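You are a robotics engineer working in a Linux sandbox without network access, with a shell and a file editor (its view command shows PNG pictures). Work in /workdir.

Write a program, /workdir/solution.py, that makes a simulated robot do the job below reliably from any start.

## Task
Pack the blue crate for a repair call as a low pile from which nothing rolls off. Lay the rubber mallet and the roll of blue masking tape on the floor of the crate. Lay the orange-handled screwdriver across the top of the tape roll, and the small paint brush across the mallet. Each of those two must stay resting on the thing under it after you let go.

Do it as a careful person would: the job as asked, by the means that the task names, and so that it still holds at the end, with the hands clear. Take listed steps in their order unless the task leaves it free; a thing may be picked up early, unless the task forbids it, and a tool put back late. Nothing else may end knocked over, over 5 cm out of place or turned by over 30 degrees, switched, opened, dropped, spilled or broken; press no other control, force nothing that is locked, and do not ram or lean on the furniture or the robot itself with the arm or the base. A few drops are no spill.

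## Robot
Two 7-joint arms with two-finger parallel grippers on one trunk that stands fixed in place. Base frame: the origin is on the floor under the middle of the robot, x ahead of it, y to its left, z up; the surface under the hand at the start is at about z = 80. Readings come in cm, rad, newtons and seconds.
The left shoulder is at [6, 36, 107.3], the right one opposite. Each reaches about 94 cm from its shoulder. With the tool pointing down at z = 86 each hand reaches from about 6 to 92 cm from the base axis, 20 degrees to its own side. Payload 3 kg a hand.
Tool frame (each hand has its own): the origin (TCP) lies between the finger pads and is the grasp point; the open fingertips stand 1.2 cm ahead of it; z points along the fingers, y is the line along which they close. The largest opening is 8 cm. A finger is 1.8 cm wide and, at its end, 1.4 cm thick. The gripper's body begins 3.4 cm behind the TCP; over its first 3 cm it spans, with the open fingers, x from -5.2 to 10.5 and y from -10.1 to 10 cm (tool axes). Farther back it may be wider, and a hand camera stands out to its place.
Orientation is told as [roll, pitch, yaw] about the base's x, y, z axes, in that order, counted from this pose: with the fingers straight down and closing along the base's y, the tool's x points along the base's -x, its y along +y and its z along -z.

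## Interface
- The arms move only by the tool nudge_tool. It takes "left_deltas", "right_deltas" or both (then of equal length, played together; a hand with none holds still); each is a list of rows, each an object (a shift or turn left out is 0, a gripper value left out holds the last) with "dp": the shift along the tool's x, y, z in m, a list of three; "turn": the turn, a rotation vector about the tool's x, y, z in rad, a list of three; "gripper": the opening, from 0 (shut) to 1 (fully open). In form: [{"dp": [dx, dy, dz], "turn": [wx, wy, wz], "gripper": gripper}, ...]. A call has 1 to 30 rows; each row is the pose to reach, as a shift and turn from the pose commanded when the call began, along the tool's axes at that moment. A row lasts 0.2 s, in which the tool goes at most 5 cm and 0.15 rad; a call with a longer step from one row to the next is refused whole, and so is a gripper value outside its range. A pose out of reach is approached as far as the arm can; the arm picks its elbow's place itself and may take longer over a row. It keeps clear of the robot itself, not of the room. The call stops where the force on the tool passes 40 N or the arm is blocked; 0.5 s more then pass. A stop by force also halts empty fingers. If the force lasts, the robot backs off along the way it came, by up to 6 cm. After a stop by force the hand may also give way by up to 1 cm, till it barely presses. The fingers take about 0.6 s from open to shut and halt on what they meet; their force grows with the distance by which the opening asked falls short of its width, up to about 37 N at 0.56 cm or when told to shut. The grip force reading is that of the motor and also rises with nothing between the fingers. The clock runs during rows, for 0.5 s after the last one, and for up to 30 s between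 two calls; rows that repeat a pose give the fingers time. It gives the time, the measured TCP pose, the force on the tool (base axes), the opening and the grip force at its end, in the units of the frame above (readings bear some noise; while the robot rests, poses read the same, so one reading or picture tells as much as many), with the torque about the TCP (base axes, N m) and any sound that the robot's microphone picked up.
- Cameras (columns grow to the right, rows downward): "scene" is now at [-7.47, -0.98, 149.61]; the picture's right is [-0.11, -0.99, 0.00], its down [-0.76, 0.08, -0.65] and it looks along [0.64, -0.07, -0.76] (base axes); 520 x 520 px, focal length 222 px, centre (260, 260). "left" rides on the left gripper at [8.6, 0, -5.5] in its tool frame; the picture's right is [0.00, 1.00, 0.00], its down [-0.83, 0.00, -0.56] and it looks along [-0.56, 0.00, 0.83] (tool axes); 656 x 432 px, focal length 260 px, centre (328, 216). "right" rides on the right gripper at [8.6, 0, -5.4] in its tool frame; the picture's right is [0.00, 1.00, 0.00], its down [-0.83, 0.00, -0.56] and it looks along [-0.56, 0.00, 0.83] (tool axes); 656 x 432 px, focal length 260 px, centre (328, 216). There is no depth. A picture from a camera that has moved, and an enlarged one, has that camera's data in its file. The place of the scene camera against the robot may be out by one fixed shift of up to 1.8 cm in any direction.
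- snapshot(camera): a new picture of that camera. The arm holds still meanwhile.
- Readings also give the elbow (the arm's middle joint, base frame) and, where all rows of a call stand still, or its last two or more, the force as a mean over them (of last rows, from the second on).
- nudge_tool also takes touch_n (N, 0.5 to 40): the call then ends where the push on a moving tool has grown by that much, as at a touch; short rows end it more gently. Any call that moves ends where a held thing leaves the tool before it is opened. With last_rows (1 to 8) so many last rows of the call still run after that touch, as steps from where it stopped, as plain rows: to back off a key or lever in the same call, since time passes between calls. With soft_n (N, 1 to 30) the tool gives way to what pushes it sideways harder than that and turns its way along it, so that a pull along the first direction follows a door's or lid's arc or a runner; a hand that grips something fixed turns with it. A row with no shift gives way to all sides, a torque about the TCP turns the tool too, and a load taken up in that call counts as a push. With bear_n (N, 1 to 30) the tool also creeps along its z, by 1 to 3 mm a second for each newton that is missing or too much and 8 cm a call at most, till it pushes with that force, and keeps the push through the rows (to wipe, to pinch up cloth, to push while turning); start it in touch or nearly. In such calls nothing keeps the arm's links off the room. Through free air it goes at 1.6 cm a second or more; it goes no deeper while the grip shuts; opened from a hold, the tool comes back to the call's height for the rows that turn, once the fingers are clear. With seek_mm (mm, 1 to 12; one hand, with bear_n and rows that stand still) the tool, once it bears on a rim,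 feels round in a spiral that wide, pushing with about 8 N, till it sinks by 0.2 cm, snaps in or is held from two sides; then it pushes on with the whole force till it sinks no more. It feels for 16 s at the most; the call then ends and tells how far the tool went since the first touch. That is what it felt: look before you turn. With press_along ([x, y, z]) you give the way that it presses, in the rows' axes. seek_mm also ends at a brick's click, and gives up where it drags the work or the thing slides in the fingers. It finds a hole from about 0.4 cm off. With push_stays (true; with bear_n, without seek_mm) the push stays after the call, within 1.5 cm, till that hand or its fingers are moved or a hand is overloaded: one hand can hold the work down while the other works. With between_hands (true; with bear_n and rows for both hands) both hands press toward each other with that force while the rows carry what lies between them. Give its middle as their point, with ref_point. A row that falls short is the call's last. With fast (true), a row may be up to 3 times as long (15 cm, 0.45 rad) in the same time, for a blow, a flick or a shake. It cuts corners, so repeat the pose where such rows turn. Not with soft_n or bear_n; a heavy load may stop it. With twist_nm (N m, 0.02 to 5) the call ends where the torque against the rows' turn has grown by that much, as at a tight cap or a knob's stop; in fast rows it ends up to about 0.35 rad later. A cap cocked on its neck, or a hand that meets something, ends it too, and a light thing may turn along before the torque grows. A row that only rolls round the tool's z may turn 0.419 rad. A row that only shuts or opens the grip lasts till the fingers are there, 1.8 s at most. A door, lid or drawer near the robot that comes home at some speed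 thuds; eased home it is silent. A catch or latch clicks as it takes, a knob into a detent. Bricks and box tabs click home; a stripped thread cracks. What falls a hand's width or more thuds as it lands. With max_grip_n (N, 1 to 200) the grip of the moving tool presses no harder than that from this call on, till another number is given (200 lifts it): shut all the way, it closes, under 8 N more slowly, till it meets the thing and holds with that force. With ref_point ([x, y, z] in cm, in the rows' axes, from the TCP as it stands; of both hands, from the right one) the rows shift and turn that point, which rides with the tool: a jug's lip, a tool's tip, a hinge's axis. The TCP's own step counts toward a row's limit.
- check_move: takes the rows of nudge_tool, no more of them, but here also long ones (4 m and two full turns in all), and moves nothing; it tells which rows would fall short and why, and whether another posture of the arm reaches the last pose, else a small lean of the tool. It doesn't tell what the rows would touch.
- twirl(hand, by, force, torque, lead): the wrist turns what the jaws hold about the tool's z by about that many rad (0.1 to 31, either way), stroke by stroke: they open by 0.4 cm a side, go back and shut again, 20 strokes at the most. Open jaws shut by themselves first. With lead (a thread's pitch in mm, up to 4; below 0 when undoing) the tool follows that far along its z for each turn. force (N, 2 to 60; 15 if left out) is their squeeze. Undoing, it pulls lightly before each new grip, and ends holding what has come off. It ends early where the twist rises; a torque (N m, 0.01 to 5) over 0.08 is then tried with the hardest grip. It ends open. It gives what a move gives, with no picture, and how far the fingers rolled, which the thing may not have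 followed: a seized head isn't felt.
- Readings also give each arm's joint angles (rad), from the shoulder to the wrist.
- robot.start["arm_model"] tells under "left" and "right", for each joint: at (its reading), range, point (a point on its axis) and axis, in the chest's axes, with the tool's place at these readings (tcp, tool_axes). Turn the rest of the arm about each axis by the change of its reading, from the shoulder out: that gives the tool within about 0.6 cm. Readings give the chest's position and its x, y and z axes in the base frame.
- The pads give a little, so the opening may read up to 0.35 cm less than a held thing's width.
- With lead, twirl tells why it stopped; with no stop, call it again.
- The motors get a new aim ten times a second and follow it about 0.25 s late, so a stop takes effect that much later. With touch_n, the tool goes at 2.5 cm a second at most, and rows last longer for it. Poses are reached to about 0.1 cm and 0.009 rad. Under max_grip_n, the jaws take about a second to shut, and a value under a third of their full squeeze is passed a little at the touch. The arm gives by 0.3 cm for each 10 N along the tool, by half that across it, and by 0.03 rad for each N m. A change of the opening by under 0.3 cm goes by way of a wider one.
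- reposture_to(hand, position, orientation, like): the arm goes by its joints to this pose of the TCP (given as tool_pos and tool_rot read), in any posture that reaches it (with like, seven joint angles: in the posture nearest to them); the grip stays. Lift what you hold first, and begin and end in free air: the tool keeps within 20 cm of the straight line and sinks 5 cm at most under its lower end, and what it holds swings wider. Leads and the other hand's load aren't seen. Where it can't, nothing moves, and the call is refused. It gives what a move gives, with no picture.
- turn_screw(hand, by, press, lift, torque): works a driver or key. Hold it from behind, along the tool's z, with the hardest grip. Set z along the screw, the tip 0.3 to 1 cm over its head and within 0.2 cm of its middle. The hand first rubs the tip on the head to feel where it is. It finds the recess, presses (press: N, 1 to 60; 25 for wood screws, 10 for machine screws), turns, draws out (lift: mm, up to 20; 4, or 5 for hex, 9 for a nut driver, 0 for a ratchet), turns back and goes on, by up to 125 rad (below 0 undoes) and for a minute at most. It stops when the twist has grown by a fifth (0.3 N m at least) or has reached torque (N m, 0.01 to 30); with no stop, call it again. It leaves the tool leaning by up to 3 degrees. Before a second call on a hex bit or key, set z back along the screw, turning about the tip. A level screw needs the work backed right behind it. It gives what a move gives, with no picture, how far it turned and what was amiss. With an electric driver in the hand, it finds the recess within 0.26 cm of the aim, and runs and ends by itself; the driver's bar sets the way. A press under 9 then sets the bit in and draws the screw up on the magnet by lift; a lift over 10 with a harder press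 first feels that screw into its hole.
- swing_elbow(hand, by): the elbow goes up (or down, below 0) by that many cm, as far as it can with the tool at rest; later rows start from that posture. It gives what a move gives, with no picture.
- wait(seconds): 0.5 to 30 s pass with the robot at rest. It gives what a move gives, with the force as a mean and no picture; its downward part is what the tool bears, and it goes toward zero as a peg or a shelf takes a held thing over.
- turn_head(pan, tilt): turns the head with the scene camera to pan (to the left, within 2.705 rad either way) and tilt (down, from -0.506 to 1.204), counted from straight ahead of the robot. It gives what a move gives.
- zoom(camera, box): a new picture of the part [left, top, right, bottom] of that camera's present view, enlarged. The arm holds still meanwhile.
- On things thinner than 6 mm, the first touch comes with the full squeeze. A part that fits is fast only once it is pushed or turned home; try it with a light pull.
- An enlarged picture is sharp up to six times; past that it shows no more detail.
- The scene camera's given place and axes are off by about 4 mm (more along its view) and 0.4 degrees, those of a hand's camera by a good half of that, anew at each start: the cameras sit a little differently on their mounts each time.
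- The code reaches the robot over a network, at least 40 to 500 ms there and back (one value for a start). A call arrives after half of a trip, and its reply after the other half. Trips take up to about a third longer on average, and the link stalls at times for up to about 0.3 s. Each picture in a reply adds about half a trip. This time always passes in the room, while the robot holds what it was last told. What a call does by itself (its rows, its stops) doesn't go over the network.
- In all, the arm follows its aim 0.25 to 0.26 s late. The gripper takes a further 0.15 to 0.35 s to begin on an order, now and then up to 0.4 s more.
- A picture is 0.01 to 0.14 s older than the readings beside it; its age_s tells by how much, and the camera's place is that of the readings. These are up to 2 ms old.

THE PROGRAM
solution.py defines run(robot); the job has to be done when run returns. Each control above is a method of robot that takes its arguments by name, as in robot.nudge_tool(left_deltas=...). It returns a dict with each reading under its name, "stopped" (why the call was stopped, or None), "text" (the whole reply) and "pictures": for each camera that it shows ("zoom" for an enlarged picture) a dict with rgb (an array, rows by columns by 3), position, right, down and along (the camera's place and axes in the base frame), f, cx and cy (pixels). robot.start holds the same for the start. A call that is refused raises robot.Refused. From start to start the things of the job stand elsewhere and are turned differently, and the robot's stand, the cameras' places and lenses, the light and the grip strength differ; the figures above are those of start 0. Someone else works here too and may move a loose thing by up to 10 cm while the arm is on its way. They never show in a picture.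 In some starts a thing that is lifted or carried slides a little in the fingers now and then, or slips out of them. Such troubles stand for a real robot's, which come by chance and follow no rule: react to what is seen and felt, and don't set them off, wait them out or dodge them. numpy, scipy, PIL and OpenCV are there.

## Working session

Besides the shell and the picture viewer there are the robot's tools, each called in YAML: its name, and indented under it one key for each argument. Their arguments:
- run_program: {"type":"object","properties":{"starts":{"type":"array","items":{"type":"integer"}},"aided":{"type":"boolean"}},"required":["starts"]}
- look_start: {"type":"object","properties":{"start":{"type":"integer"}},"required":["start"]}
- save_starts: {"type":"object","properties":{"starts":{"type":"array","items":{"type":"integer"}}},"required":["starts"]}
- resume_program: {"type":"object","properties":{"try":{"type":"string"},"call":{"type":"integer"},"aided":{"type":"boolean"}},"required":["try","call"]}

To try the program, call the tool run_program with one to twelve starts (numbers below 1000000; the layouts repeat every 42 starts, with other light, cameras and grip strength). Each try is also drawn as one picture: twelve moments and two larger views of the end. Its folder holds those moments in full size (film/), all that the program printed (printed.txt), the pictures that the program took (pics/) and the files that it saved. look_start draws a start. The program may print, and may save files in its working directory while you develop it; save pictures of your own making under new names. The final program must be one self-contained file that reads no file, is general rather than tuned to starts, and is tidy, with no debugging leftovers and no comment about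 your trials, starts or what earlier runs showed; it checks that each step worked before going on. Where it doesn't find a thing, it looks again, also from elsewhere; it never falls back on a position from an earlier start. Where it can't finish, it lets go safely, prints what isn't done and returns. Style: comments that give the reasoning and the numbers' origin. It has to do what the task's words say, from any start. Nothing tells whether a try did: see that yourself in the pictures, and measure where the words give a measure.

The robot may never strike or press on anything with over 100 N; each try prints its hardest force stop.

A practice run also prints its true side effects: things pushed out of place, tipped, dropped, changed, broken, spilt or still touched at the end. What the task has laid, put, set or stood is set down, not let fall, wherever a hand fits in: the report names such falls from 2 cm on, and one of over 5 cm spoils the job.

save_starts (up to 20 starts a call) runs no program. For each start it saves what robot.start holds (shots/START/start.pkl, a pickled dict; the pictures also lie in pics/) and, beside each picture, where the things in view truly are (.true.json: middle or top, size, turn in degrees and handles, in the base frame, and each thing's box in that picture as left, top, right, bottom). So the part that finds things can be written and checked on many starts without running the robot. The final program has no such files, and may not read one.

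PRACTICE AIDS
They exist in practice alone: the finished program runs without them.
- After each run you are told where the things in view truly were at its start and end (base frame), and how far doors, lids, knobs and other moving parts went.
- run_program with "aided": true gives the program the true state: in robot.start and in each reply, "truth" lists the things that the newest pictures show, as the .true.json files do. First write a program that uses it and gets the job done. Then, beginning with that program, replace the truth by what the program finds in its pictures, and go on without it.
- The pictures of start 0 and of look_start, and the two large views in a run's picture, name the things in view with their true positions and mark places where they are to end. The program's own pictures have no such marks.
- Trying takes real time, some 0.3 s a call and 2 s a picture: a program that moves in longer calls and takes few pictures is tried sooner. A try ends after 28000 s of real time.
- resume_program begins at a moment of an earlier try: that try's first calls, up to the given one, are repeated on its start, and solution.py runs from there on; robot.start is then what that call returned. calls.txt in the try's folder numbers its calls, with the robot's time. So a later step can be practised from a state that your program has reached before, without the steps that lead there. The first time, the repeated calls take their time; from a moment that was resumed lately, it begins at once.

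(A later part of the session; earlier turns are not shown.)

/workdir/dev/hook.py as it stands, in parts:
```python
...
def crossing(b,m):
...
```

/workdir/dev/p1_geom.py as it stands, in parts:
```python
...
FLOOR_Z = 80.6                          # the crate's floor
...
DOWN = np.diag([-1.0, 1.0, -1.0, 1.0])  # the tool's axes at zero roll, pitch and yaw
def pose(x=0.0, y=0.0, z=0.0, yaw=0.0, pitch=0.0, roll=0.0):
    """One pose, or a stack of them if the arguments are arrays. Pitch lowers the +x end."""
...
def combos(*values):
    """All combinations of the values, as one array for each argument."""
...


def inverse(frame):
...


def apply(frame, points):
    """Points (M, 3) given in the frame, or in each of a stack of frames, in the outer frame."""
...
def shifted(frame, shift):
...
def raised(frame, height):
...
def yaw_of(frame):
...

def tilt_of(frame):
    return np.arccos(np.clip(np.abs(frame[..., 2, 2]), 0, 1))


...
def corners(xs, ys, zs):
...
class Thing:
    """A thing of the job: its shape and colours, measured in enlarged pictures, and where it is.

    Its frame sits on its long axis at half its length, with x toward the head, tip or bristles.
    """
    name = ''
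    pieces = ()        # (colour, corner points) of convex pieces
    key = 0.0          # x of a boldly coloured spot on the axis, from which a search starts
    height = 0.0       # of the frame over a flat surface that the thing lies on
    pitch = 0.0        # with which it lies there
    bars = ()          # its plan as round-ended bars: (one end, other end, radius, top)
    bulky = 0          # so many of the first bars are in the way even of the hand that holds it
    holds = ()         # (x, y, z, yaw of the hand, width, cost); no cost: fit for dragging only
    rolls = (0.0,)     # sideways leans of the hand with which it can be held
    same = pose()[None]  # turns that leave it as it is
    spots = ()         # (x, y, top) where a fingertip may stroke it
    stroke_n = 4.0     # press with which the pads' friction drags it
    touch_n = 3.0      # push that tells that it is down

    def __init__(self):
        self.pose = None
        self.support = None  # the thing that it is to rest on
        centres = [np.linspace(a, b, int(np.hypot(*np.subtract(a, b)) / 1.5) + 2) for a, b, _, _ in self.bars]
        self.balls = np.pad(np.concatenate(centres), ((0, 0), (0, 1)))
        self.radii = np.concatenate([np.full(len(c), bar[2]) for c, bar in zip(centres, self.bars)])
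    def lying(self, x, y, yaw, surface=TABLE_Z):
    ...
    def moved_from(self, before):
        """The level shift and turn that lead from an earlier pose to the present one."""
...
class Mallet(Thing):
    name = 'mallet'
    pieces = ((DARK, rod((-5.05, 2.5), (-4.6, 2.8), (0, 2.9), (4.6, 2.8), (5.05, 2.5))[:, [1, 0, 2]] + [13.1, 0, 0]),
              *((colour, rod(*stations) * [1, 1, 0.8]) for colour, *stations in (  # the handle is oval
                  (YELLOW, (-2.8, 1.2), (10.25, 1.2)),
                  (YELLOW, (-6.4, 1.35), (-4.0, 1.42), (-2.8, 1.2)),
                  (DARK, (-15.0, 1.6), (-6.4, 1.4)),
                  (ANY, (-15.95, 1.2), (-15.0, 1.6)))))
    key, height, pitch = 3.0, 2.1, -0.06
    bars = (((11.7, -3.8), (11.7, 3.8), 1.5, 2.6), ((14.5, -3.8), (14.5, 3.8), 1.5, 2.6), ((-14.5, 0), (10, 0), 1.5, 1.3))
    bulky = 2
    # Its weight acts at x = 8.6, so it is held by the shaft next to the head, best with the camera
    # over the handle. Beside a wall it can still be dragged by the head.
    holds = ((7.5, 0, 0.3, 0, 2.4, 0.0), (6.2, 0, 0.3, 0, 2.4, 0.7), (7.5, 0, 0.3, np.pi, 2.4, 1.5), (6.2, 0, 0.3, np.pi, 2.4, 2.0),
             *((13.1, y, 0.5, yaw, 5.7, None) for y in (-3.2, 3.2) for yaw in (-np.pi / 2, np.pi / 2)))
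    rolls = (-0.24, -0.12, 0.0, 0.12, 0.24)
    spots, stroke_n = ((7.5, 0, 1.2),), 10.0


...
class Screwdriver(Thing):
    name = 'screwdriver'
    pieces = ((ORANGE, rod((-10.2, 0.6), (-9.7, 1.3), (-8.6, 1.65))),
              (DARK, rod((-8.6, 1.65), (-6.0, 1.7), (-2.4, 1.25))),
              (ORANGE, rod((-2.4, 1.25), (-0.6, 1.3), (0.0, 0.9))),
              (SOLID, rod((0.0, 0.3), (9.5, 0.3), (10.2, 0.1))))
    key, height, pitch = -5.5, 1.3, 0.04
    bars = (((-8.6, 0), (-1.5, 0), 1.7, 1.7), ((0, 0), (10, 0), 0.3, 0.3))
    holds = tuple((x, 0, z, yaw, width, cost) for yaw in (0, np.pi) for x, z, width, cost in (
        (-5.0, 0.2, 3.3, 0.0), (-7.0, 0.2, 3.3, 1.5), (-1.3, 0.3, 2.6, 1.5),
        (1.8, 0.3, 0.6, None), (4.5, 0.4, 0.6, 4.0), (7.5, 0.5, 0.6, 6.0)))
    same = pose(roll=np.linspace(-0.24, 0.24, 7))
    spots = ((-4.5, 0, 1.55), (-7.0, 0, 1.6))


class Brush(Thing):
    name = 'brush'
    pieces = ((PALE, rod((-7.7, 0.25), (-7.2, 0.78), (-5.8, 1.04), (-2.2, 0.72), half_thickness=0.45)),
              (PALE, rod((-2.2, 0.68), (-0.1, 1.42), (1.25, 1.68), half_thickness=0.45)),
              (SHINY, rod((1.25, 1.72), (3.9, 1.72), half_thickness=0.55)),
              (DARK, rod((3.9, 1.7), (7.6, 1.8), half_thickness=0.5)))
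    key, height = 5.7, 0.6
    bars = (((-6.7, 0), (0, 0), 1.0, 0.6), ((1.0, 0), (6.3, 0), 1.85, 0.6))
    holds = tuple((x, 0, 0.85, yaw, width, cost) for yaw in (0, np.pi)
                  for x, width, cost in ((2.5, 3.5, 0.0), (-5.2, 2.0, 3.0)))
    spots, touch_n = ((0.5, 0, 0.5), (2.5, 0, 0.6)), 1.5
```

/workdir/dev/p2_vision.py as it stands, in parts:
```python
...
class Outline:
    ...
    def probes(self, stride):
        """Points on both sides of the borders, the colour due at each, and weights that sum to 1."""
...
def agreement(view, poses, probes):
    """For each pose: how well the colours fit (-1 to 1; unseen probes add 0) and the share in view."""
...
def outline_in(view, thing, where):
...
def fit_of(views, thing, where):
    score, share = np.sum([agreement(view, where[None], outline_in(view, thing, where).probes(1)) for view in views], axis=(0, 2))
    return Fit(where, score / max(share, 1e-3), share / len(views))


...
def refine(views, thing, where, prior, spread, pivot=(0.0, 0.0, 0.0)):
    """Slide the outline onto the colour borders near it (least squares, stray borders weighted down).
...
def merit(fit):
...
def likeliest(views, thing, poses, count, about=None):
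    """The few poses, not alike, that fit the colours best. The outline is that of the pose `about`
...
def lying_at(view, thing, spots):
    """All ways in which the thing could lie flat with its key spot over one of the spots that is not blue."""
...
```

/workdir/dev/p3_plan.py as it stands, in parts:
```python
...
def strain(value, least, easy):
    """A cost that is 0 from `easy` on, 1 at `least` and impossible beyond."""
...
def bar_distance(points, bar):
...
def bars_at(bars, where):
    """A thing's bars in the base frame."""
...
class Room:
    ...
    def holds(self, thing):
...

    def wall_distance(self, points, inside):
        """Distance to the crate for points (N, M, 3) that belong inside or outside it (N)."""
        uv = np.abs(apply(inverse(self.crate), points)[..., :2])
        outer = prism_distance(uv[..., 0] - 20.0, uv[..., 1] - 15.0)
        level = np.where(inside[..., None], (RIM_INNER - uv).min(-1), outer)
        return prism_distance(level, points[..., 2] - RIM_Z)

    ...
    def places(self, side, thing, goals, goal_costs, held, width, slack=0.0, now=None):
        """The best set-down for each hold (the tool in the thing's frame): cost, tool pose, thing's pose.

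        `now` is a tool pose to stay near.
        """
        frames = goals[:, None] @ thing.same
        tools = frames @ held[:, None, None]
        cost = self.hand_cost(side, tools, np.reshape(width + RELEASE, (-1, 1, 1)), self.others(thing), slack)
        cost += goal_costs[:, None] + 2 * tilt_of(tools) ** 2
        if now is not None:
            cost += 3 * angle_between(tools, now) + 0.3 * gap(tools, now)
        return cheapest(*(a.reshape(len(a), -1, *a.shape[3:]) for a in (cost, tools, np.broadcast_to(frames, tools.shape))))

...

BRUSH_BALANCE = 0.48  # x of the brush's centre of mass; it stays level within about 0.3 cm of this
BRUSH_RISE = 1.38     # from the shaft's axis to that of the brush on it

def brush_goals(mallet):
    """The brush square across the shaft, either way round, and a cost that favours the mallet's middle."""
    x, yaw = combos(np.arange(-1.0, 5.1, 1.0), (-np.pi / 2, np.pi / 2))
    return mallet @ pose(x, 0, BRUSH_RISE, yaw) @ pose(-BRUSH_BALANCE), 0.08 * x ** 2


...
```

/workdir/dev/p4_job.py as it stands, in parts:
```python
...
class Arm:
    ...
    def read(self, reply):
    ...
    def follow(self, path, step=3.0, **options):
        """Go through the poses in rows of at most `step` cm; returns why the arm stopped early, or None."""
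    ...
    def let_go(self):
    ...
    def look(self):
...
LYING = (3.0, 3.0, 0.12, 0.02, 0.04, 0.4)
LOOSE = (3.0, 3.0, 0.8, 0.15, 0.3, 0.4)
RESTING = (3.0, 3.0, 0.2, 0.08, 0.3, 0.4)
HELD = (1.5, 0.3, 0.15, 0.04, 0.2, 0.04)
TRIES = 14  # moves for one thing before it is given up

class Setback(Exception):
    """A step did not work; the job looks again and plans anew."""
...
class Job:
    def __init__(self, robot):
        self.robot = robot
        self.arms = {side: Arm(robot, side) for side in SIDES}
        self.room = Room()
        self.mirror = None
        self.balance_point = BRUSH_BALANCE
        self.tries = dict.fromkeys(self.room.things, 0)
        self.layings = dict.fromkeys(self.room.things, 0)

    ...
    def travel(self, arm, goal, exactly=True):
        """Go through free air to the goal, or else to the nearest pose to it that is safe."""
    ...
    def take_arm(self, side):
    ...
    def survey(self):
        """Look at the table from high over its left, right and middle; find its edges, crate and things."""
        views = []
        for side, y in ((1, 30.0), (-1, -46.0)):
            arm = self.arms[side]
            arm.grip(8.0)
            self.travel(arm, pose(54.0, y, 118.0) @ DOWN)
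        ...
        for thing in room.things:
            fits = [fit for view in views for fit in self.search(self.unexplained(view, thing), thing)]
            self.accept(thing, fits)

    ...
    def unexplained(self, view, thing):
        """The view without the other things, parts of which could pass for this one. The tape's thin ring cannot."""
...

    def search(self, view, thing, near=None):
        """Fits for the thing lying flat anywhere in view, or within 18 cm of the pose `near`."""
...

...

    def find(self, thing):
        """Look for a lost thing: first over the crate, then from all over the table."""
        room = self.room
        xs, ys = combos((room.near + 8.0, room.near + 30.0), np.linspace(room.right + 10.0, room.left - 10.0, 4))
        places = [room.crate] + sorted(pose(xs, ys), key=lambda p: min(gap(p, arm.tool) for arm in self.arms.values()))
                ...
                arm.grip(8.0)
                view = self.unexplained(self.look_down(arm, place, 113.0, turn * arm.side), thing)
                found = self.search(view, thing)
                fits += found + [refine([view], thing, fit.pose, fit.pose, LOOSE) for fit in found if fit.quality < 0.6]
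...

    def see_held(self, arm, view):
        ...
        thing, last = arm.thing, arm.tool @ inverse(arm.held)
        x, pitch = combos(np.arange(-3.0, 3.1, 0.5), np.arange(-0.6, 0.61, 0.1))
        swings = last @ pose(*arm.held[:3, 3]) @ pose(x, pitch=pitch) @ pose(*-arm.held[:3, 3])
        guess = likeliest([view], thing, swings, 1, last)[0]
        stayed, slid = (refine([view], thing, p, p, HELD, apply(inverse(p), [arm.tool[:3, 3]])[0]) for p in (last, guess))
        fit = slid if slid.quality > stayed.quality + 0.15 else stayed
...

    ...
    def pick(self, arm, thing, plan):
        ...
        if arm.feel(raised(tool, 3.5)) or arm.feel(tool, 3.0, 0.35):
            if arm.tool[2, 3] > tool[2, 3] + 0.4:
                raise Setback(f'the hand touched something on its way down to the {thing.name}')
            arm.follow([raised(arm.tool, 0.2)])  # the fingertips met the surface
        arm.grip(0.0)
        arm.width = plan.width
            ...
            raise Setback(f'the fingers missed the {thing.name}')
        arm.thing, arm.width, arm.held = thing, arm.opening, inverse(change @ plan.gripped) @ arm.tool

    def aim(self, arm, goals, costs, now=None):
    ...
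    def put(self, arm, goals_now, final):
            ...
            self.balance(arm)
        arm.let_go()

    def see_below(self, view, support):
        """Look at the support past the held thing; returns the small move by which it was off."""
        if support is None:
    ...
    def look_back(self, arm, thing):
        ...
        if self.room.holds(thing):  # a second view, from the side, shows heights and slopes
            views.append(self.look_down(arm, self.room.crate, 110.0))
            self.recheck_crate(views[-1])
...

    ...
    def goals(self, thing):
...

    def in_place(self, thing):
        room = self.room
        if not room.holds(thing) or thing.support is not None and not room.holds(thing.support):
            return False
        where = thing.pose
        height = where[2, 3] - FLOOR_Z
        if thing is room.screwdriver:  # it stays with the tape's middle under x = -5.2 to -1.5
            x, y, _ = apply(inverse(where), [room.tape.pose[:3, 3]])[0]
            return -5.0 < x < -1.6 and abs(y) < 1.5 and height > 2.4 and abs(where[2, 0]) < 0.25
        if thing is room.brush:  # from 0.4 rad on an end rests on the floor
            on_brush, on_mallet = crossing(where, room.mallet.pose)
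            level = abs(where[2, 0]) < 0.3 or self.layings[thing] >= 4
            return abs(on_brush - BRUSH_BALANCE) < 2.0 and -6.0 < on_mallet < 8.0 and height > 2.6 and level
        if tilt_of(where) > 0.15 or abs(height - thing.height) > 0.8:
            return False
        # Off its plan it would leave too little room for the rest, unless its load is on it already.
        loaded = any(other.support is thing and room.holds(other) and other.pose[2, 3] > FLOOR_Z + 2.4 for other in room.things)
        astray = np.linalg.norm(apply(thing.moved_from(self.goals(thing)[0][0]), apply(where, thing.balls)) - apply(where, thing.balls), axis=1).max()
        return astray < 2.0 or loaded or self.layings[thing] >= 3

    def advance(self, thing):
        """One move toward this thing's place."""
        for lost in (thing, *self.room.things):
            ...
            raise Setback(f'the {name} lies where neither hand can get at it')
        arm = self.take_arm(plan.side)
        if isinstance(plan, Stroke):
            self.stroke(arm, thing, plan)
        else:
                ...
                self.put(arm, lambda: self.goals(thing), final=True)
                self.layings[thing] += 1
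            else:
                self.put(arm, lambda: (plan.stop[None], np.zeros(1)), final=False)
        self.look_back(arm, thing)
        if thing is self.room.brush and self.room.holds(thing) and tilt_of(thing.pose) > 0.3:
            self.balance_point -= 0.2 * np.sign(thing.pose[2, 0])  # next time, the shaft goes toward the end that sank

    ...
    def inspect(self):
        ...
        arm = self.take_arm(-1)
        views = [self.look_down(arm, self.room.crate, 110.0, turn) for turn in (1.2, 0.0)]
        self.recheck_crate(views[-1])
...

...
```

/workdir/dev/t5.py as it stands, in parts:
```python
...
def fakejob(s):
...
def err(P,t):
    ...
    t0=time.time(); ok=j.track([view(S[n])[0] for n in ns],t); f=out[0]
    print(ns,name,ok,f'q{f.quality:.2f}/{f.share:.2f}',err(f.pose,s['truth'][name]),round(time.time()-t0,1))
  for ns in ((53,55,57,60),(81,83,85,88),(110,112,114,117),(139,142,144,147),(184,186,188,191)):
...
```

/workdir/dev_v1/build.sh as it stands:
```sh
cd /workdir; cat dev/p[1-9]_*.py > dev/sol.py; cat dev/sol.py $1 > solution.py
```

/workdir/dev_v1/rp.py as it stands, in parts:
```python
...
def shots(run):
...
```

```bash
cd /workdir/dev; cp -r /workdir/dev /workdir/dev_v2; python - <<'E'
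import re
def sub(f,a,b,n=1):
    s=open(f).read(); assert s.count(a)>=1,(f,a); assert n!=1 or s.count(a)==1,(f,a,s.count(a)); open(f,'w').write(s.replace(a,b))
g='p1_geom.py'
sub(g,'''def tilt_of(frame):''','''def pitch_of(frame):
    return -np.arcsin(np.clip(frame[..., 2, 0], -1, 1))


def tilt_of(frame):''')
sub(g,'''    pitch = 0.0        # with which it lies there
''','''    pitch = 0.0        # with which it lies there
    balance = 0.0      # x of its centre of mass
''')
sub(g,'''    same = pose()[None]  # turns that leave it as it is
''','''    same = pose()[None]  # turns that leave it as it is
    slide = 1.5        # how far it is taken to slide in the fingers, if a picture says so
''')
sub(g,"key, height, pitch = 3.0, 2.1, -0.06","key, height, pitch, balance = 3.0, 2.1, -0.06, 8.6")
sub(g,"((-14.5, 0), (10, 0), 1.5, 1.3))","\n            ((-14.5, 0), (-4, 0), 1.5, 1.3), ((-2.5, 0), (10, 0), 1.4, 1.0))")
sub(g,"1.5, 2.6), \n","1.5, 2.6),\n")
sub(g,"# Its weight acts at x = 8.6, so it is held by the shaft next to the head, best with the camera\n    # over the handle.","# It is held by the shaft next to the head, near its centre of mass, best with the camera\n    # over the handle.")
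sub(g,'''    rolls = (-0.24, -0.12, 0.0, 0.12, 0.24)
''','''    rolls = (-0.24, -0.12, 0.0, 0.12, 0.24)
    slide = 0.1  # the camera sees it end-on, so a picture cannot tell
''')
sub(g,"key, height, pitch = -5.5, 1.3, 0.04","key, height, pitch, balance = -5.5, 1.3, 0.04, -2.2")
sub(g,"(-5.0, 0.2, 3.3, 0.0), (-7.0, 0.2, 3.3, 1.5), (-1.3, 0.3, 2.6, 1.5)","(-5.0, 0.4, 3.2, 0.0), (-7.0, 0.4, 3.3, 1.5), (-1.3, 0.3, 2.6, 1.5)")
sub(g,"np.linspace(-0.24, 0.24, 7))","np.linspace(-0.16, 0.16, 5))")
sub(g,"key, height = 5.7, 0.6","key, height, balance = 5.7, 0.6, 0.48  # on the mallet it stays level within 0.3 cm of this")

v='p2_vision.py'
sub(v,'''    score, share = np.sum([agreement(view, where[None], outline_in(view, thing, where).probes(1)) for view in views], axis=(0, 2))
    return Fit''','''    """Two views disagree by the camera's own error, so then each may shift the thing by 0.25 cm."""
    play = corners((0, -0.25, 0.25), (0, -0.25, 0.25), (0,))[:1 if len(views) == 1 else 9]
    poses = shifted(np.tile(where, (len(play), 1, 1)), play)
    score = share = 0.0
    for view in views:
        scores, shares = agreement(view, poses, outline_in(view, thing, where).probes(1))
        score, share = score + scores.max(), share + shares[scores.argmax()]
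    return Fit''')

p='p3_plan.py'
sub(p,'''    def wall_distance(self, points, inside):''','''    def lies_flat(self, thing, where):
        return where[2, 3] < self.surface(where) + thing.height + 1.0 and tilt_of(where) < 0.17

    def rest(self, thing, where):
        """How the thing would rest at this place and heading: with its centre of mass as low as the
        surface and the things that lie flat there allow."""
        surface = self.surface(where)
        flat = thing.lying(*where[:2, 3], yaw_of(where), surface)
        points, ground = apply(flat, thing.balls), np.zeros(len(thing.balls))
        for other in self.things:
            if other is not thing and other.pose is not None and self.lies_flat(other, other.pose):
                for bar in bars_at(other.bars, other.pose):
                    ground = np.maximum(ground, (bar_distance(points, bar) < -0.3) * (bar[3] - 0.3 - surface))
        slopes = np.linspace(-0.6, 0.6, 25)
        lifts = (ground + np.outer(slopes, thing.balls[:, 0] - thing.balance)).max(1)
        k = np.argmin(lifts + 1.5 * np.abs(slopes))  # within 1.5 cm of balance it is taken to lie level
        return raised(flat, lifts[k]) @ pose(thing.balance, pitch=slopes[k]) @ pose(-thing.balance)

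    def wall_distance(self, points, inside):''')
sub(p,'''        if now is not None:
            cost += 3''','''        if thing is self.screwdriver:  # leaning sideways, a fingertip would come down before the handle
            cost += strain(-np.abs(tools[..., 2, 1]), -0.1, 0.0)
        if now is not None:
            cost += 3''')
sub(p,'''BRUSH_BALANCE = 0.48  # x of the brush's centre of mass; it stays level within about 0.3 cm of this
BRUSH_RISE = 1.38     # from the shaft's axis to that of the brush on it''','''BRUSH_RISE = 1.38  # from the shaft's axis to that of the brush on it''')
sub(p,"pose(-BRUSH_BALANCE)","pose(-Brush.balance)")

j='p4_job.py'
sub(j,"HELD = (1.5, 0.3, 0.15, 0.04, 0.2, 0.04)\n","")
sub(j,"self.balance_point = BRUSH_BALANCE","self.balance_point = Brush.balance\n        self.laid = set()  # things last set down at their goal, not dropped there")
sub(j,"self.search(self.unexplained(view, thing), thing)]","self.search([self.unexplained(view, thing)], thing)]")
s=open(j).read()
a=s.index("    def search(self"); b=s.index("    def find(self")
s=s[:a]+'''    def fit_near(self, views, thing, about):
        """The best fit close to this pose. On top of another thing it may have tipped."""
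        if self.room.lies_flat(thing, about):
            flat = thing.lying(*about[:2, 3], yaw_of(about), self.room.surface(about))
            return refine(views, thing, flat, flat, LYING)
        x, y, yaw, pitch = combos(np.arange(-1.5, 1.6, 0.5), np.arange(-1.0, 1.1, 0.5), (-0.12, 0, 0.12),
                                  np.arange(-0.45, 0.46, 0.15))
        guesses = likeliest(views, thing, about @ pose(x, y, 0, yaw, pitch), 2, about)
        return max((refine(views, thing, guess, about, RESTING) for guess in guesses), key=merit)

    def search(self, views, thing, near=None):
        """Fits for the thing anywhere in the last view, or within 18 cm of the pose `near`."""
        view, spots, fits = views[-1], self.room.spots(0.5, -3.0), []
        if near is not None:
            spots = spots[np.linalg.norm(spots[:, :2] - apply(near, [(thing.key, 0, 0)])[:, :2], axis=1) < 18.0]
        poses = lying_at(view, thing, spots)
        for guess in likeliest([view], thing, poses, 3) if len(poses) else ():
            fit = refine([view], thing, guess, guess, LYING)
            # If it lies on something it is nearer the camera, on the same line of sight.
            sight, rest = view.eye - fit.pose[:3, 3], self.room.rest(thing, fit.pose)
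            rest = self.room.rest(thing, shifted(fit.pose, sight * (rest[2, 3] - fit.pose[2, 3]) / sight[2]))
            if len(views) > 1 or not self.room.lies_flat(thing, rest):
                fit = self.fit_near(views, thing, rest)
            fits.append(fit)
        return [fit for fit in fits if fit.share > 0.5 / len(views)]

    def accept(self, thing, fits):
        """Take the best fit as the thing's pose if it is good: true things score 0.5 and more, and
        a part of one counts if it fits very well."""
        best = max(fits, key=merit, default=None)
        good = best is not None and best.quality > 0.45 and (merit(best) > 0.42 or best.quality > 0.72 and best.share > 0.15)
        if good:
            thing.pose = best.pose
        return good

    def track(self, views, thing):
        """Find the thing near where it is thought to be; returns whether it was seen."""
        views = [self.unexplained(view, thing) for view in views]
        best = self.fit_near(views, thing, thing.pose)
        if best.quality < 0.62 or best.share < 0.35:
            # It may have been moved, or lean against something; either must fit clearly better.
            moved = [fit for fit in self.search(views, thing, thing.pose) if merit(fit) > merit(best) + 0.05]
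            best = max([best] + moved, key=merit)
            aslant = refine(views, thing, best.pose, best.pose, LOOSE)
            best = aslant if aslant.quality > best.quality + 0.12 else best
        return self.accept(thing, [best])

    def look_down(self, arm, where, turn=0.0):
        """A picture of this place, with the camera toward the shoulder unless turned. From z = 112
        the middle of the free view lies 7 cm past the hand."""
        bearing = np.arctan2(where[1, 3] - 36.0 * arm.side, where[0, 3] - 6.0)
        self.travel(arm, pose(*where[:2, 3], 112.0, bearing + turn) @ pose(-7.0) @ DOWN, exactly=False)
        return arm.look()

'''+s[b:]
open(j,'w').write(s)
sub(j,"(room.near + 8.0, room.near + 30.0)","(room.near + 14.0, room.near + 36.0)")
sub(j,"self.look_down(arm, place, 113.0, turn * arm.side)","self.look_down(arm, place, turn * arm.side)")
sub(j,"found = self.search(view, thing)","found = self.search([view], thing)")
sub(j,"x, pitch = combos(np.arange(-3.0, 3.1, 0.5), np.arange(-0.6, 0.61, 0.1))","x, pitch = combos(np.linspace(-2, 2, 13) * thing.slide, np.arange(-0.6, 0.61, 0.1))")
sub(j,"        stayed, slid = (refine([view], thing, p, p, HELD, apply","        spread = (thing.slide, 0.3, 0.15, 0.04, 0.2, 0.04)  # between flat pads it can only slide and swing\n        stayed, slid = (refine([view], thing, p, p, spread, apply")
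sub(j,'''            if arm.tool[2, 3] > tool[2, 3] + 0.4:
                raise Setback(f'the hand touched something on its way down to the {thing.name}')
            arm.follow([raised(arm.tool, 0.2)])  # the fingertips met the surface
''','''            if arm.tool[2, 3] > tool[2, 3] + 3.0:
                raise Setback(f'the hand touched something on its way down to the {thing.name}')
            arm.follow([raised(arm.tool, 0.2)])  # the fingertips met what it lies on
''')
sub(j,'''        arm.thing, arm.width, arm.held = thing, arm.opening, inverse(change @ plan.gripped) @ arm.tool
''','''        higher = max(0.0, arm.tool[2, 3] - tool[2, 3] - 0.5)  # than it seemed, since it was caught all the same
        arm.thing, arm.width, arm.held = thing, arm.opening, inverse(raised(change @ plan.gripped, higher)) @ arm.tool
''')
sub(j,'''        arm.let_go()

    def see_below''','''        arm.let_go()
        thing.pose = pose(*thing.pose[:3, 3], yaw_of(thing.pose), pitch_of(thing.pose))

    def see_below''')
sub(j,"self.look_down(arm, self.room.crate, 110.0))","self.look_down(arm, thing.pose))")
sub(j,"self.look_down(arm, self.room.crate, 110.0, turn)","self.look_down(arm, self.room.crate, turn)")
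s=open(j).read()
a=s.index("    def in_place(self"); b=s.index("    def advance(self")
s=s[:a]+'''    def in_place(self, thing):
        room, where = self.room, thing.pose
        if thing not in self.laid or not room.holds(thing) or thing.support and not room.holds(thing.support):
            return False
        if thing.support and where[2, 3] < FLOOR_Z + 2.5:
            return False
        if thing is room.screwdriver:
            # It stays with the tape's middle under x = -5.2 to -1.5; from 0.33 rad on its tip is on the floor.
            x, y, _ = apply(inverse(pose(*where[:3, 3], yaw_of(where))), [room.tape.pose[:3, 3]])[0]
            return -6.0 < x < -0.7 and abs(y) < 2.0 and -0.12 < pitch_of(where) < 0.28
        if thing is room.brush:  # from 0.4 rad on an end rests on the floor
            on_brush, on_mallet = crossing(where, room.mallet.pose)
            level = abs(pitch_of(where)) < 0.3 or self.layings[thing] >= 4
            return abs(on_brush - thing.balance) < 2.0 and -6.0 < on_mallet < 8.0 and level
        # Far off its plan it would leave too little room for the rest, unless its load is on it already.
        later = self.laid.intersection(room.things[room.things.index(thing) + 1:])
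        points = apply(where, thing.balls)
        astray = np.linalg.norm(apply(thing.moved_from(self.goals(thing)[0][0]), points) - points, axis=1).max()
        good_enough = any(other.support is thing for other in later) or self.layings[thing] >= 3
        return room.lies_flat(thing, where) and (astray < (3.5 if later else 2.0) or good_enough)

'''+s[b:]
open(j,'w').write(s)
sub(j,'''        arm = self.take_arm(plan.side)
''','''        arm = self.take_arm(plan.side)
        self.laid.discard(thing)
''')
sub(j,'''                self.layings[thing] += 1
''','''                self.laid.add(thing)
                self.layings[thing] += 1
''')
sub(j,"self.room.holds(thing) and tilt_of(thing.pose) > 0.3:\n            self.balance_point -= 0.2 * np.sign(thing.pose[2, 0])","self.room.holds(thing) and abs(pitch_of(thing.pose)) > 0.3:\n            self.balance_point += 0.2 * np.sign(pitch_of(thing.pose))")
E
bash build.sh dev/hook.py; cat t6.py; sed -n 1,60p t3.py
```

```text
from data import *
from sol import *
from t3 import TB,room_of
import time
for k in range(20):
    P=pics(k); T=truth(k); t0=time.time()
    views=[View(P[n],toolpose(P[n]),8.0) for n in list(P)[:5] if n in ('L','R','C','M')]
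    j=Job.__new__(Job); j.room=r=room_of(k); line=''
    for t in r.things: t.pose=None
    for t in r.things:
        fits=[f for v in views for f in j.search(j.unexplained(v,t),t)]
        ok=j.accept(t,fits); tt=T[t.name]
        d=lambda f:np.linalg.norm(f.pose[:2,3]-tt['centre'][:2])
        b=max(fits,key=merit); false=max([merit(f) for f in fits if d(f)>3],default=0)
        line+=f" | {t.name[:3]} {merit(b):.2f} e{d(b):.1f} f{false:.2f}"+('' if ok and d(b)<1.5 else ' BAD')
    print(k,line,round(time.time()-t0,1),flush=True)
from data import *
from sol import *
import time
TB={0:(47,-55.5,38,100,-42),2:(47,-45.5,47.5,100,-31.5),6:(52,-55.5,38,105,-42),11:(47,-50.5,43,100,-36.5),14:(52,-50.5,43,105,-36.5)}
for k,j in((10,6),(12,6),(17,14),(18,14)):TB[k]=TB[j]
def room_of(k):
    T=truth(k); r=Room(); r.near,r.right,r.left,r.pile_front,r.pile_end=TB.get(k,TB[0])
    r.crate=pose(*T['crate']['centre'][:2],FLOOR_Z,np.radians(T['crate']['yaw']))
    for t in r.things: t.pose=t.lying(*T[t.name]['centre'][:2],np.radians(T[t.name]['yaw']))
    return r
def simulate(r,verbose=False):
    m=best_mirror(r); floor=floor_plan(r,m); line=str(m); ok=True; log=[]
    for t in r.things:
        line+=' | '+t.name[:3]
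        for it in range(8):
            goals,gc=goals_for(r,t,*floor); p=plan_move(r,t,goals,gc)
            if p is None: line+=' NONE'; ok=False; t.pose=goals[gc.argmin()]; break
            log.append((t,t.pose,p)); S='LR'[p.side<0]
            if isinstance(p,Stroke):
                d=(p.end[:3,3]-p.start[:3,3])*[1,1,0]; line+=f" stroke{S}({p.cost:.0f},{np.degrees(tilt_of(p.start)):.0f}d,z{p.start[2,3]:.1f},{d[0]:.0f},{d[1]:.0f})"; t.pose=shifted(t.pose,0.6*d)
            elif p.stop is not None:
                line+=f" {'lift' if p.firm else 'drag'}{S}({p.cost:.0f},{np.degrees(tilt_of(p.tool)):.0f}d{'*' if p.opening==8 else ''}->{p.stop[0,3]:.0f},{p.stop[1,3]:.0f},{np.degrees(yaw_of(p.stop)):.0f})"; t.pose=t.lying(*p.stop[:2,3],yaw_of(p.stop),r.surface(p.stop))
            else:
                line+=f" {S}({p.cost:.0f},{np.degrees(tilt_of(p.tool)):.0f}d{'*' if p.opening==8 else ''})"
                g=r.places(p.side,t,goals,gc,(inverse(p.gripped)@p.tool)[None],p.width)
                if g[0][0]>=IMPOSSIBLE: line+='!'
                t.pose=g[2][0]; break
        else: ok=False; line+=' STUCK'
    return ok,line,log
if __name__=='__main__':
  for k in range(20):
    t0=time.time(); ok,line,_=simulate(room_of(k)); print(k,line,round(time.time()-t0,1),flush=True)
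```

```bash
cd /workdir/dev; python - <<'E'
def sub(f,a,b,n=1):
    s=open(f).read(); assert s.count(a)==1,(f,a,s.count(a)); open(f,'w').write(s.replace(a,b))
j='p4_job.py'
sub(j,'''        self.laid.discard(thing)
''','')
sub(j,'''        higher = max(''','''        self.laid.discard(thing)
        higher = max(''')
E
bash build.sh dev/hook.py; sed -i 's/j.search(j.unexplained(v,t),t)/j.search([j.unexplained(v,t)],t)/' t6.py
cat > t8.py <<'E'
# replay two-view tracking after a put, and inspections
from rp import *
from t5 import fakejob,err
import re,time,sys
for run in sys.argv[1:]:
    S=shots(run); N=sorted(S); lines=open(f'/workdir/runs/{run}/log.txt').read().split('\n')
    last=None
    for ln in lines:
        if ' down (' in ln or 'INSPECT' in ln: last='pair'
        if 'ADVANCE' in ln: last=None
        m=re.match(r'\[(\d+) \d+s\]  see (\w+) ',ln)
        if m and last:
            n=int(m[1]); name=m[2]
            if n not in S: n=max(k for k in N if k<=n)
            s=S[n]; s0=S[N[N.index(n)-1]]
            if s0['thing'] or s0['cam']!=s['cam'] or name not in s['truth']: continue
            j=fakejob(s); t=[t for t in j.room.things if t.name==name][0]
            if not j.room.holds(t): continue
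            t.pose=pose(*t.pose[:3,3],yaw_of(t.pose),pitch_of(t.pose))
            acc=j.accept; out=[]
            j.accept=lambda th,f:(out.append(f[0]),acc(th,f))[1]
            vs=[view(x)[0] for x in (s0,s)]
            t0=time.time(); ok=j.track(vs,t); f=out[0]
            extra=''
            if name=='screwdriver': extra=apply(inverse(pose(*f.pose[:3,3],yaw_of(f.pose))),[j.room.tape.pose[:3,3]])[0].round(1)
            if name in('screwdriver','brush'):
                fs=j.search([j.unexplained(vs[1],t)],t)
                if fs: g=max(fs,key=merit); extra=f"{extra} | search q{g.quality:.2f} {err(g.pose,s['truth'][name])}"
            print(run,n,name,ok,f'q{f.quality:.2f}/{f.share:.2f}',err(f.pose,s['truth'][name]),extra,flush=True)
E
python t8.py 013_start0 013_start1 013_start5 013_start8 013_start9 013_start14 2>&1 | cut -c1-220
```

```text
013_start0 50 mallet True q0.76/0.82 d[ 0.17 -0.14 -0.94] yaw1.8 p-1.0 tilt0 
013_start0 78 tape True q0.66/0.99 d[ 0.13 -0.33 -0.01] yaw-13.9 p-0.4 tilt0 
013_start0 106 screwdriver True q0.57/0.94 d[-0.23 -0.04  0.06] yaw-0.5 p8.3 tilt4 [-3.1  0.2 -2.3] | search q0.57 d[ 0.11 -0.06  0.02] yaw6.6 p-8.0 tilt4
013_start0 160 brush True q0.79/0.82 d[-0.29 -0.14 -0.17] yaw-0.3 p8.7 tilt11  | search q0.81 d[-0.23 -0.19 -0.19] yaw-0.4 p8.7 tilt11
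013_start0 164 mallet True q0.78/0.80 d[-0.04 -0.09 -0.76] yaw-0.0 p-1.7 tilt0 
013_start0 164 tape True q0.96/0.68 d[-0.07 -0.08  0.06] yaw60.9 p-0.8 tilt0 
013_start0 164 screwdriver True q0.56/0.99 d[-0.28 -0.06  0.06] yaw-1.0 p9.3 tilt4 [-3.   0.2 -2.3] | search q0.58 d[-0.19 -0.11  0.03] yaw-1.1 p9.2 tilt4
013_start0 164 brush True q0.82/0.79 d[-0.17 -0.17 -0.13] yaw-0.3 p8.2 tilt11  | search q0.83 d[-0.2  -0.22 -0.19] yaw-0.5 p9.0 tilt11
013_start1 61 mallet True q0.84/0.75 d[ 0.14 -0.08 -0.82] yaw-0.7 p-2.2 tilt0 
013_start1 114 tape True q1.00/1.00 d[0.01 0.02 0.08] yaw78.9 p0.9 tilt0 
013_start1 141 screwdriver True q0.66/1.00 d[-0.24 -0.19  0.25] yaw-0.1 p8.1 tilt14 [-3.5  0.5 -2.4] | search q0.72 d[-0.18 -0.16  0.12] yaw1.0 p12.0 tilt14
013_start1 173 brush True q0.74/0.77 d[-0.2  -0.01  0.12] yaw-0.3 p-12.9 tilt13  | search q0.71 d[-0.25  0.15  0.38] yaw-1.1 p-10.6 tilt13
013_start1 177 mallet True q0.81/0.84 d[ 0.15 -0.08 -0.81] yaw-0.6 p-1.8 tilt0 
013_start1 177 tape True q0.99/0.68 d[-0.03  0.03  0.07] yaw79.2 p1.0 tilt0 
013_start1 177 screwdriver True q0.69/1.00 d[-0.09 -0.09  0.02] yaw1.4 p8.6 tilt22 [-3.8  0.6 -2.1] | search q0.66 d[-0.09 -0.1   0.13] yaw-0.8 p-0.9 tilt22
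013_start1 177 brush True q0.73/0.77 d[-0.2  -0.    0.15] yaw-0.7 p-11.4 tilt13  | search q0.70 d[-0.23  0.14  0.38] yaw-1.0 p-10.9 tilt13
013_start5 37 mallet True q0.78/0.76 d[ 0.46  0.08 -0.9 ] yaw0.4 p-1.9 tilt0 
013_start5 64 tape True q0.97/1.00 d[ 0.1  -0.04  0.09] yaw40.2 p0.5 tilt0 
013_start5 123 screwdriver True q0.72/1.00 d[-0.83  0.29  0.32] yaw2.7 p13.8 tilt65 [-2.   0.2 -2.4] | search q0.73 d[-1.06  0.29  0.23] yaw3.0 p15.6 tilt65
013_start5 151 screwdriver True q0.67/0.89 d[-0.01  0.27  0.17] yaw3.7 p9.6 tilt99 [-2.7  0.1 -2. ] | search q0.65 d[0.02 0.09 0.43] yaw5.5 p12.4 tilt99
013_start5 189 mallet True q0.85/0.82 d[ 0.24 -0.2  -0.91] yaw0.4 p-2.2 tilt0 
013_start5 227 screwdriver True q0.65/0.80 d[0.06 0.15 0.4 ] yaw2.3 p7.0 tilt100 [-2.7  0.1 -2.2] | search q0.62 d[-0.12  0.07  0.45] yaw2.9 p7.3 tilt100
013_start5 265 screwdriver True q0.67/0.81 d[ 0.02  0.39 -0.08] yaw3.9 p9.9 tilt100 [-2.7  0.1 -1.7] | search q0.62 d[-0.13  0.12  0.47] yaw3.2 p7.8 tilt100
013_start5 296 brush True q0.80/0.87 d[ 0.23  0.05 -0.1 ] yaw-0.6 p14.9 tilt8  | search q0.90 d[-0.54 -0.03  0.26] yaw-0.4 p5.9 tilt8
013_start5 300 mallet True q0.83/0.80 d[ 0.29 -0.15 -0.98] yaw0.1 p-3.6 tilt0 
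013_start5 300 tape True q0.99/0.72 d[-0.03 -0.2   0.02] yaw41.8 p-0.4 tilt0 
013_start5 300 screwdriver True q0.64/1.00 d[-0.18  0.56 -0.33] yaw4.5 p11.7 tilt100 [-2.5 -0.  -1.4] | search q0.64 d[-0.03  0.11  0.47] yaw3.6 p8.9 tilt100
013_start5 300 brush True q0.82/0.85 d[-0.22 -0.16 -0.02] yaw-0.3 p9.4 tilt8  | search q0.89 d[-0.6  -0.09  0.25] yaw-0.3 p5.1 tilt8
013_start8 38 mallet True q0.80/0.85 d[ 0.12  0.07 -0.97] yaw0.2 p-1.7 tilt0 
013_start8 67 tape True q0.99/1.00 d[-0.06  0.09  0.  ] yaw133.3 p0.1 tilt0 
013_start8 122 screwdriver True q0.69/0.88 d[-0.09 -0.05  0.02] yaw-0.1 p5.5 tilt4 [-2.8 -0.5 -2.3] | search q0.73 d[-0.11  0.04 -0.07] yaw-0.7 p6.1 tilt4
013_start8 154 brush True q0.87/0.86 d[-0.23 -0.18 -0.23] yaw0.2 p7.7 tilt11  | search q0.88 d[-0.16 -0.22 -0.1 ] yaw0.3 p7.7 tilt11
013_start8 158 mallet True q0.79/0.83 d[-0.1  -0.08 -0.83] yaw0.3 p-0.4 tilt0 
013_start8 158 tape True q0.97/0.77 d[-0.   -0.06  0.04] yaw141.8 p0.1 tilt0 
013_start8 158 screwdriver True q0.72/1.00 d[-0.03  0.03 -0.02] yaw-0.5 p6.3 tilt4 [-2.9 -0.6 -2.3] | search q0.72 d[-0.08  0.05 -0.07] yaw-0.6 p6.1 tilt4
013_start8 158 brush True q0.87/0.82 d[-0.14 -0.16 -0.22] yaw0.2 p6.8 tilt11  | search q0.86 d[-0.16 -0.2  -0.1 ] yaw0.3 p7.2 tilt11
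013_start9 61 mallet True q0.81/0.85 d[ 0.39 -0.14 -0.82] yaw0.8 p-0.8 tilt0 
013_start9 124 tape True q0.95/0.90 d[-0.07  0.09  0.04] yaw164.2 p0.3 tilt0 
013_start9 175 screwdriver True q0.67/0.78 d[0.   0.09 0.15] yaw0.5 p6.5 tilt22 [-3.9 -0.4 -2.3] | search q0.72 d[ 0.08 -0.05  0.08] yaw1.4 p0.1 tilt22
013_start14 94 mallet True q0.84/0.76 d[ 0.38  0.04 -0.74] yaw0.3 p-1.0 tilt0 
013_start14 144 tape True q0.99/1.00 d[ 0.06 -0.04  0.04] yaw-129.0 p-0.2 tilt0 
013_start14 171 screwdriver True q0.68/0.99 d[-0.34  0.14 -0.16] yaw0.3 p7.6 tilt21 [-2.9 -0.4 -2.1] | search q0.68 d[-0.2   0.1  -0.04] yaw0.3 p8.1 tilt21
013_start14 225 mallet True q0.85/0.75 d[ 0.4  -0.04 -0.85] yaw0.4 p-1.0 tilt0 
013_start14 255 brush True q0.77/0.74 d[-0.23 -0.04 -0.02] yaw-0.2 p8.8 tilt8  | search q0.79 d[-0.16 -0.09  0.07] yaw-0.7 p9.7 tilt8
013_start14 259 mallet True q0.80/0.84 d[ 0.32 -0.06 -0.85] yaw0.6 p-0.6 tilt0 
013_start14 259 tape True q0.98/0.68 d[0.01 0.07 0.06] yaw-129.2 p-0.1 tilt0 
013_start14 259 screwdriver True q0.67/0.83 d[-0.23  0.2  -0.93] yaw0.8 p10.3 tilt21 [-3.1 -0.4 -1.2] | search q0.69 d[-0.28  0.09  0.07] yaw0.2 p8.4 tilt21
013_start14 259 brush True q0.76/0.72 d[-0.2  -0.07  0.  ] yaw-0.5 p9.0 tilt8  | search q0.77 d[-0.15 -0.07  0.07] yaw-0.6 p9.5 tilt8
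```

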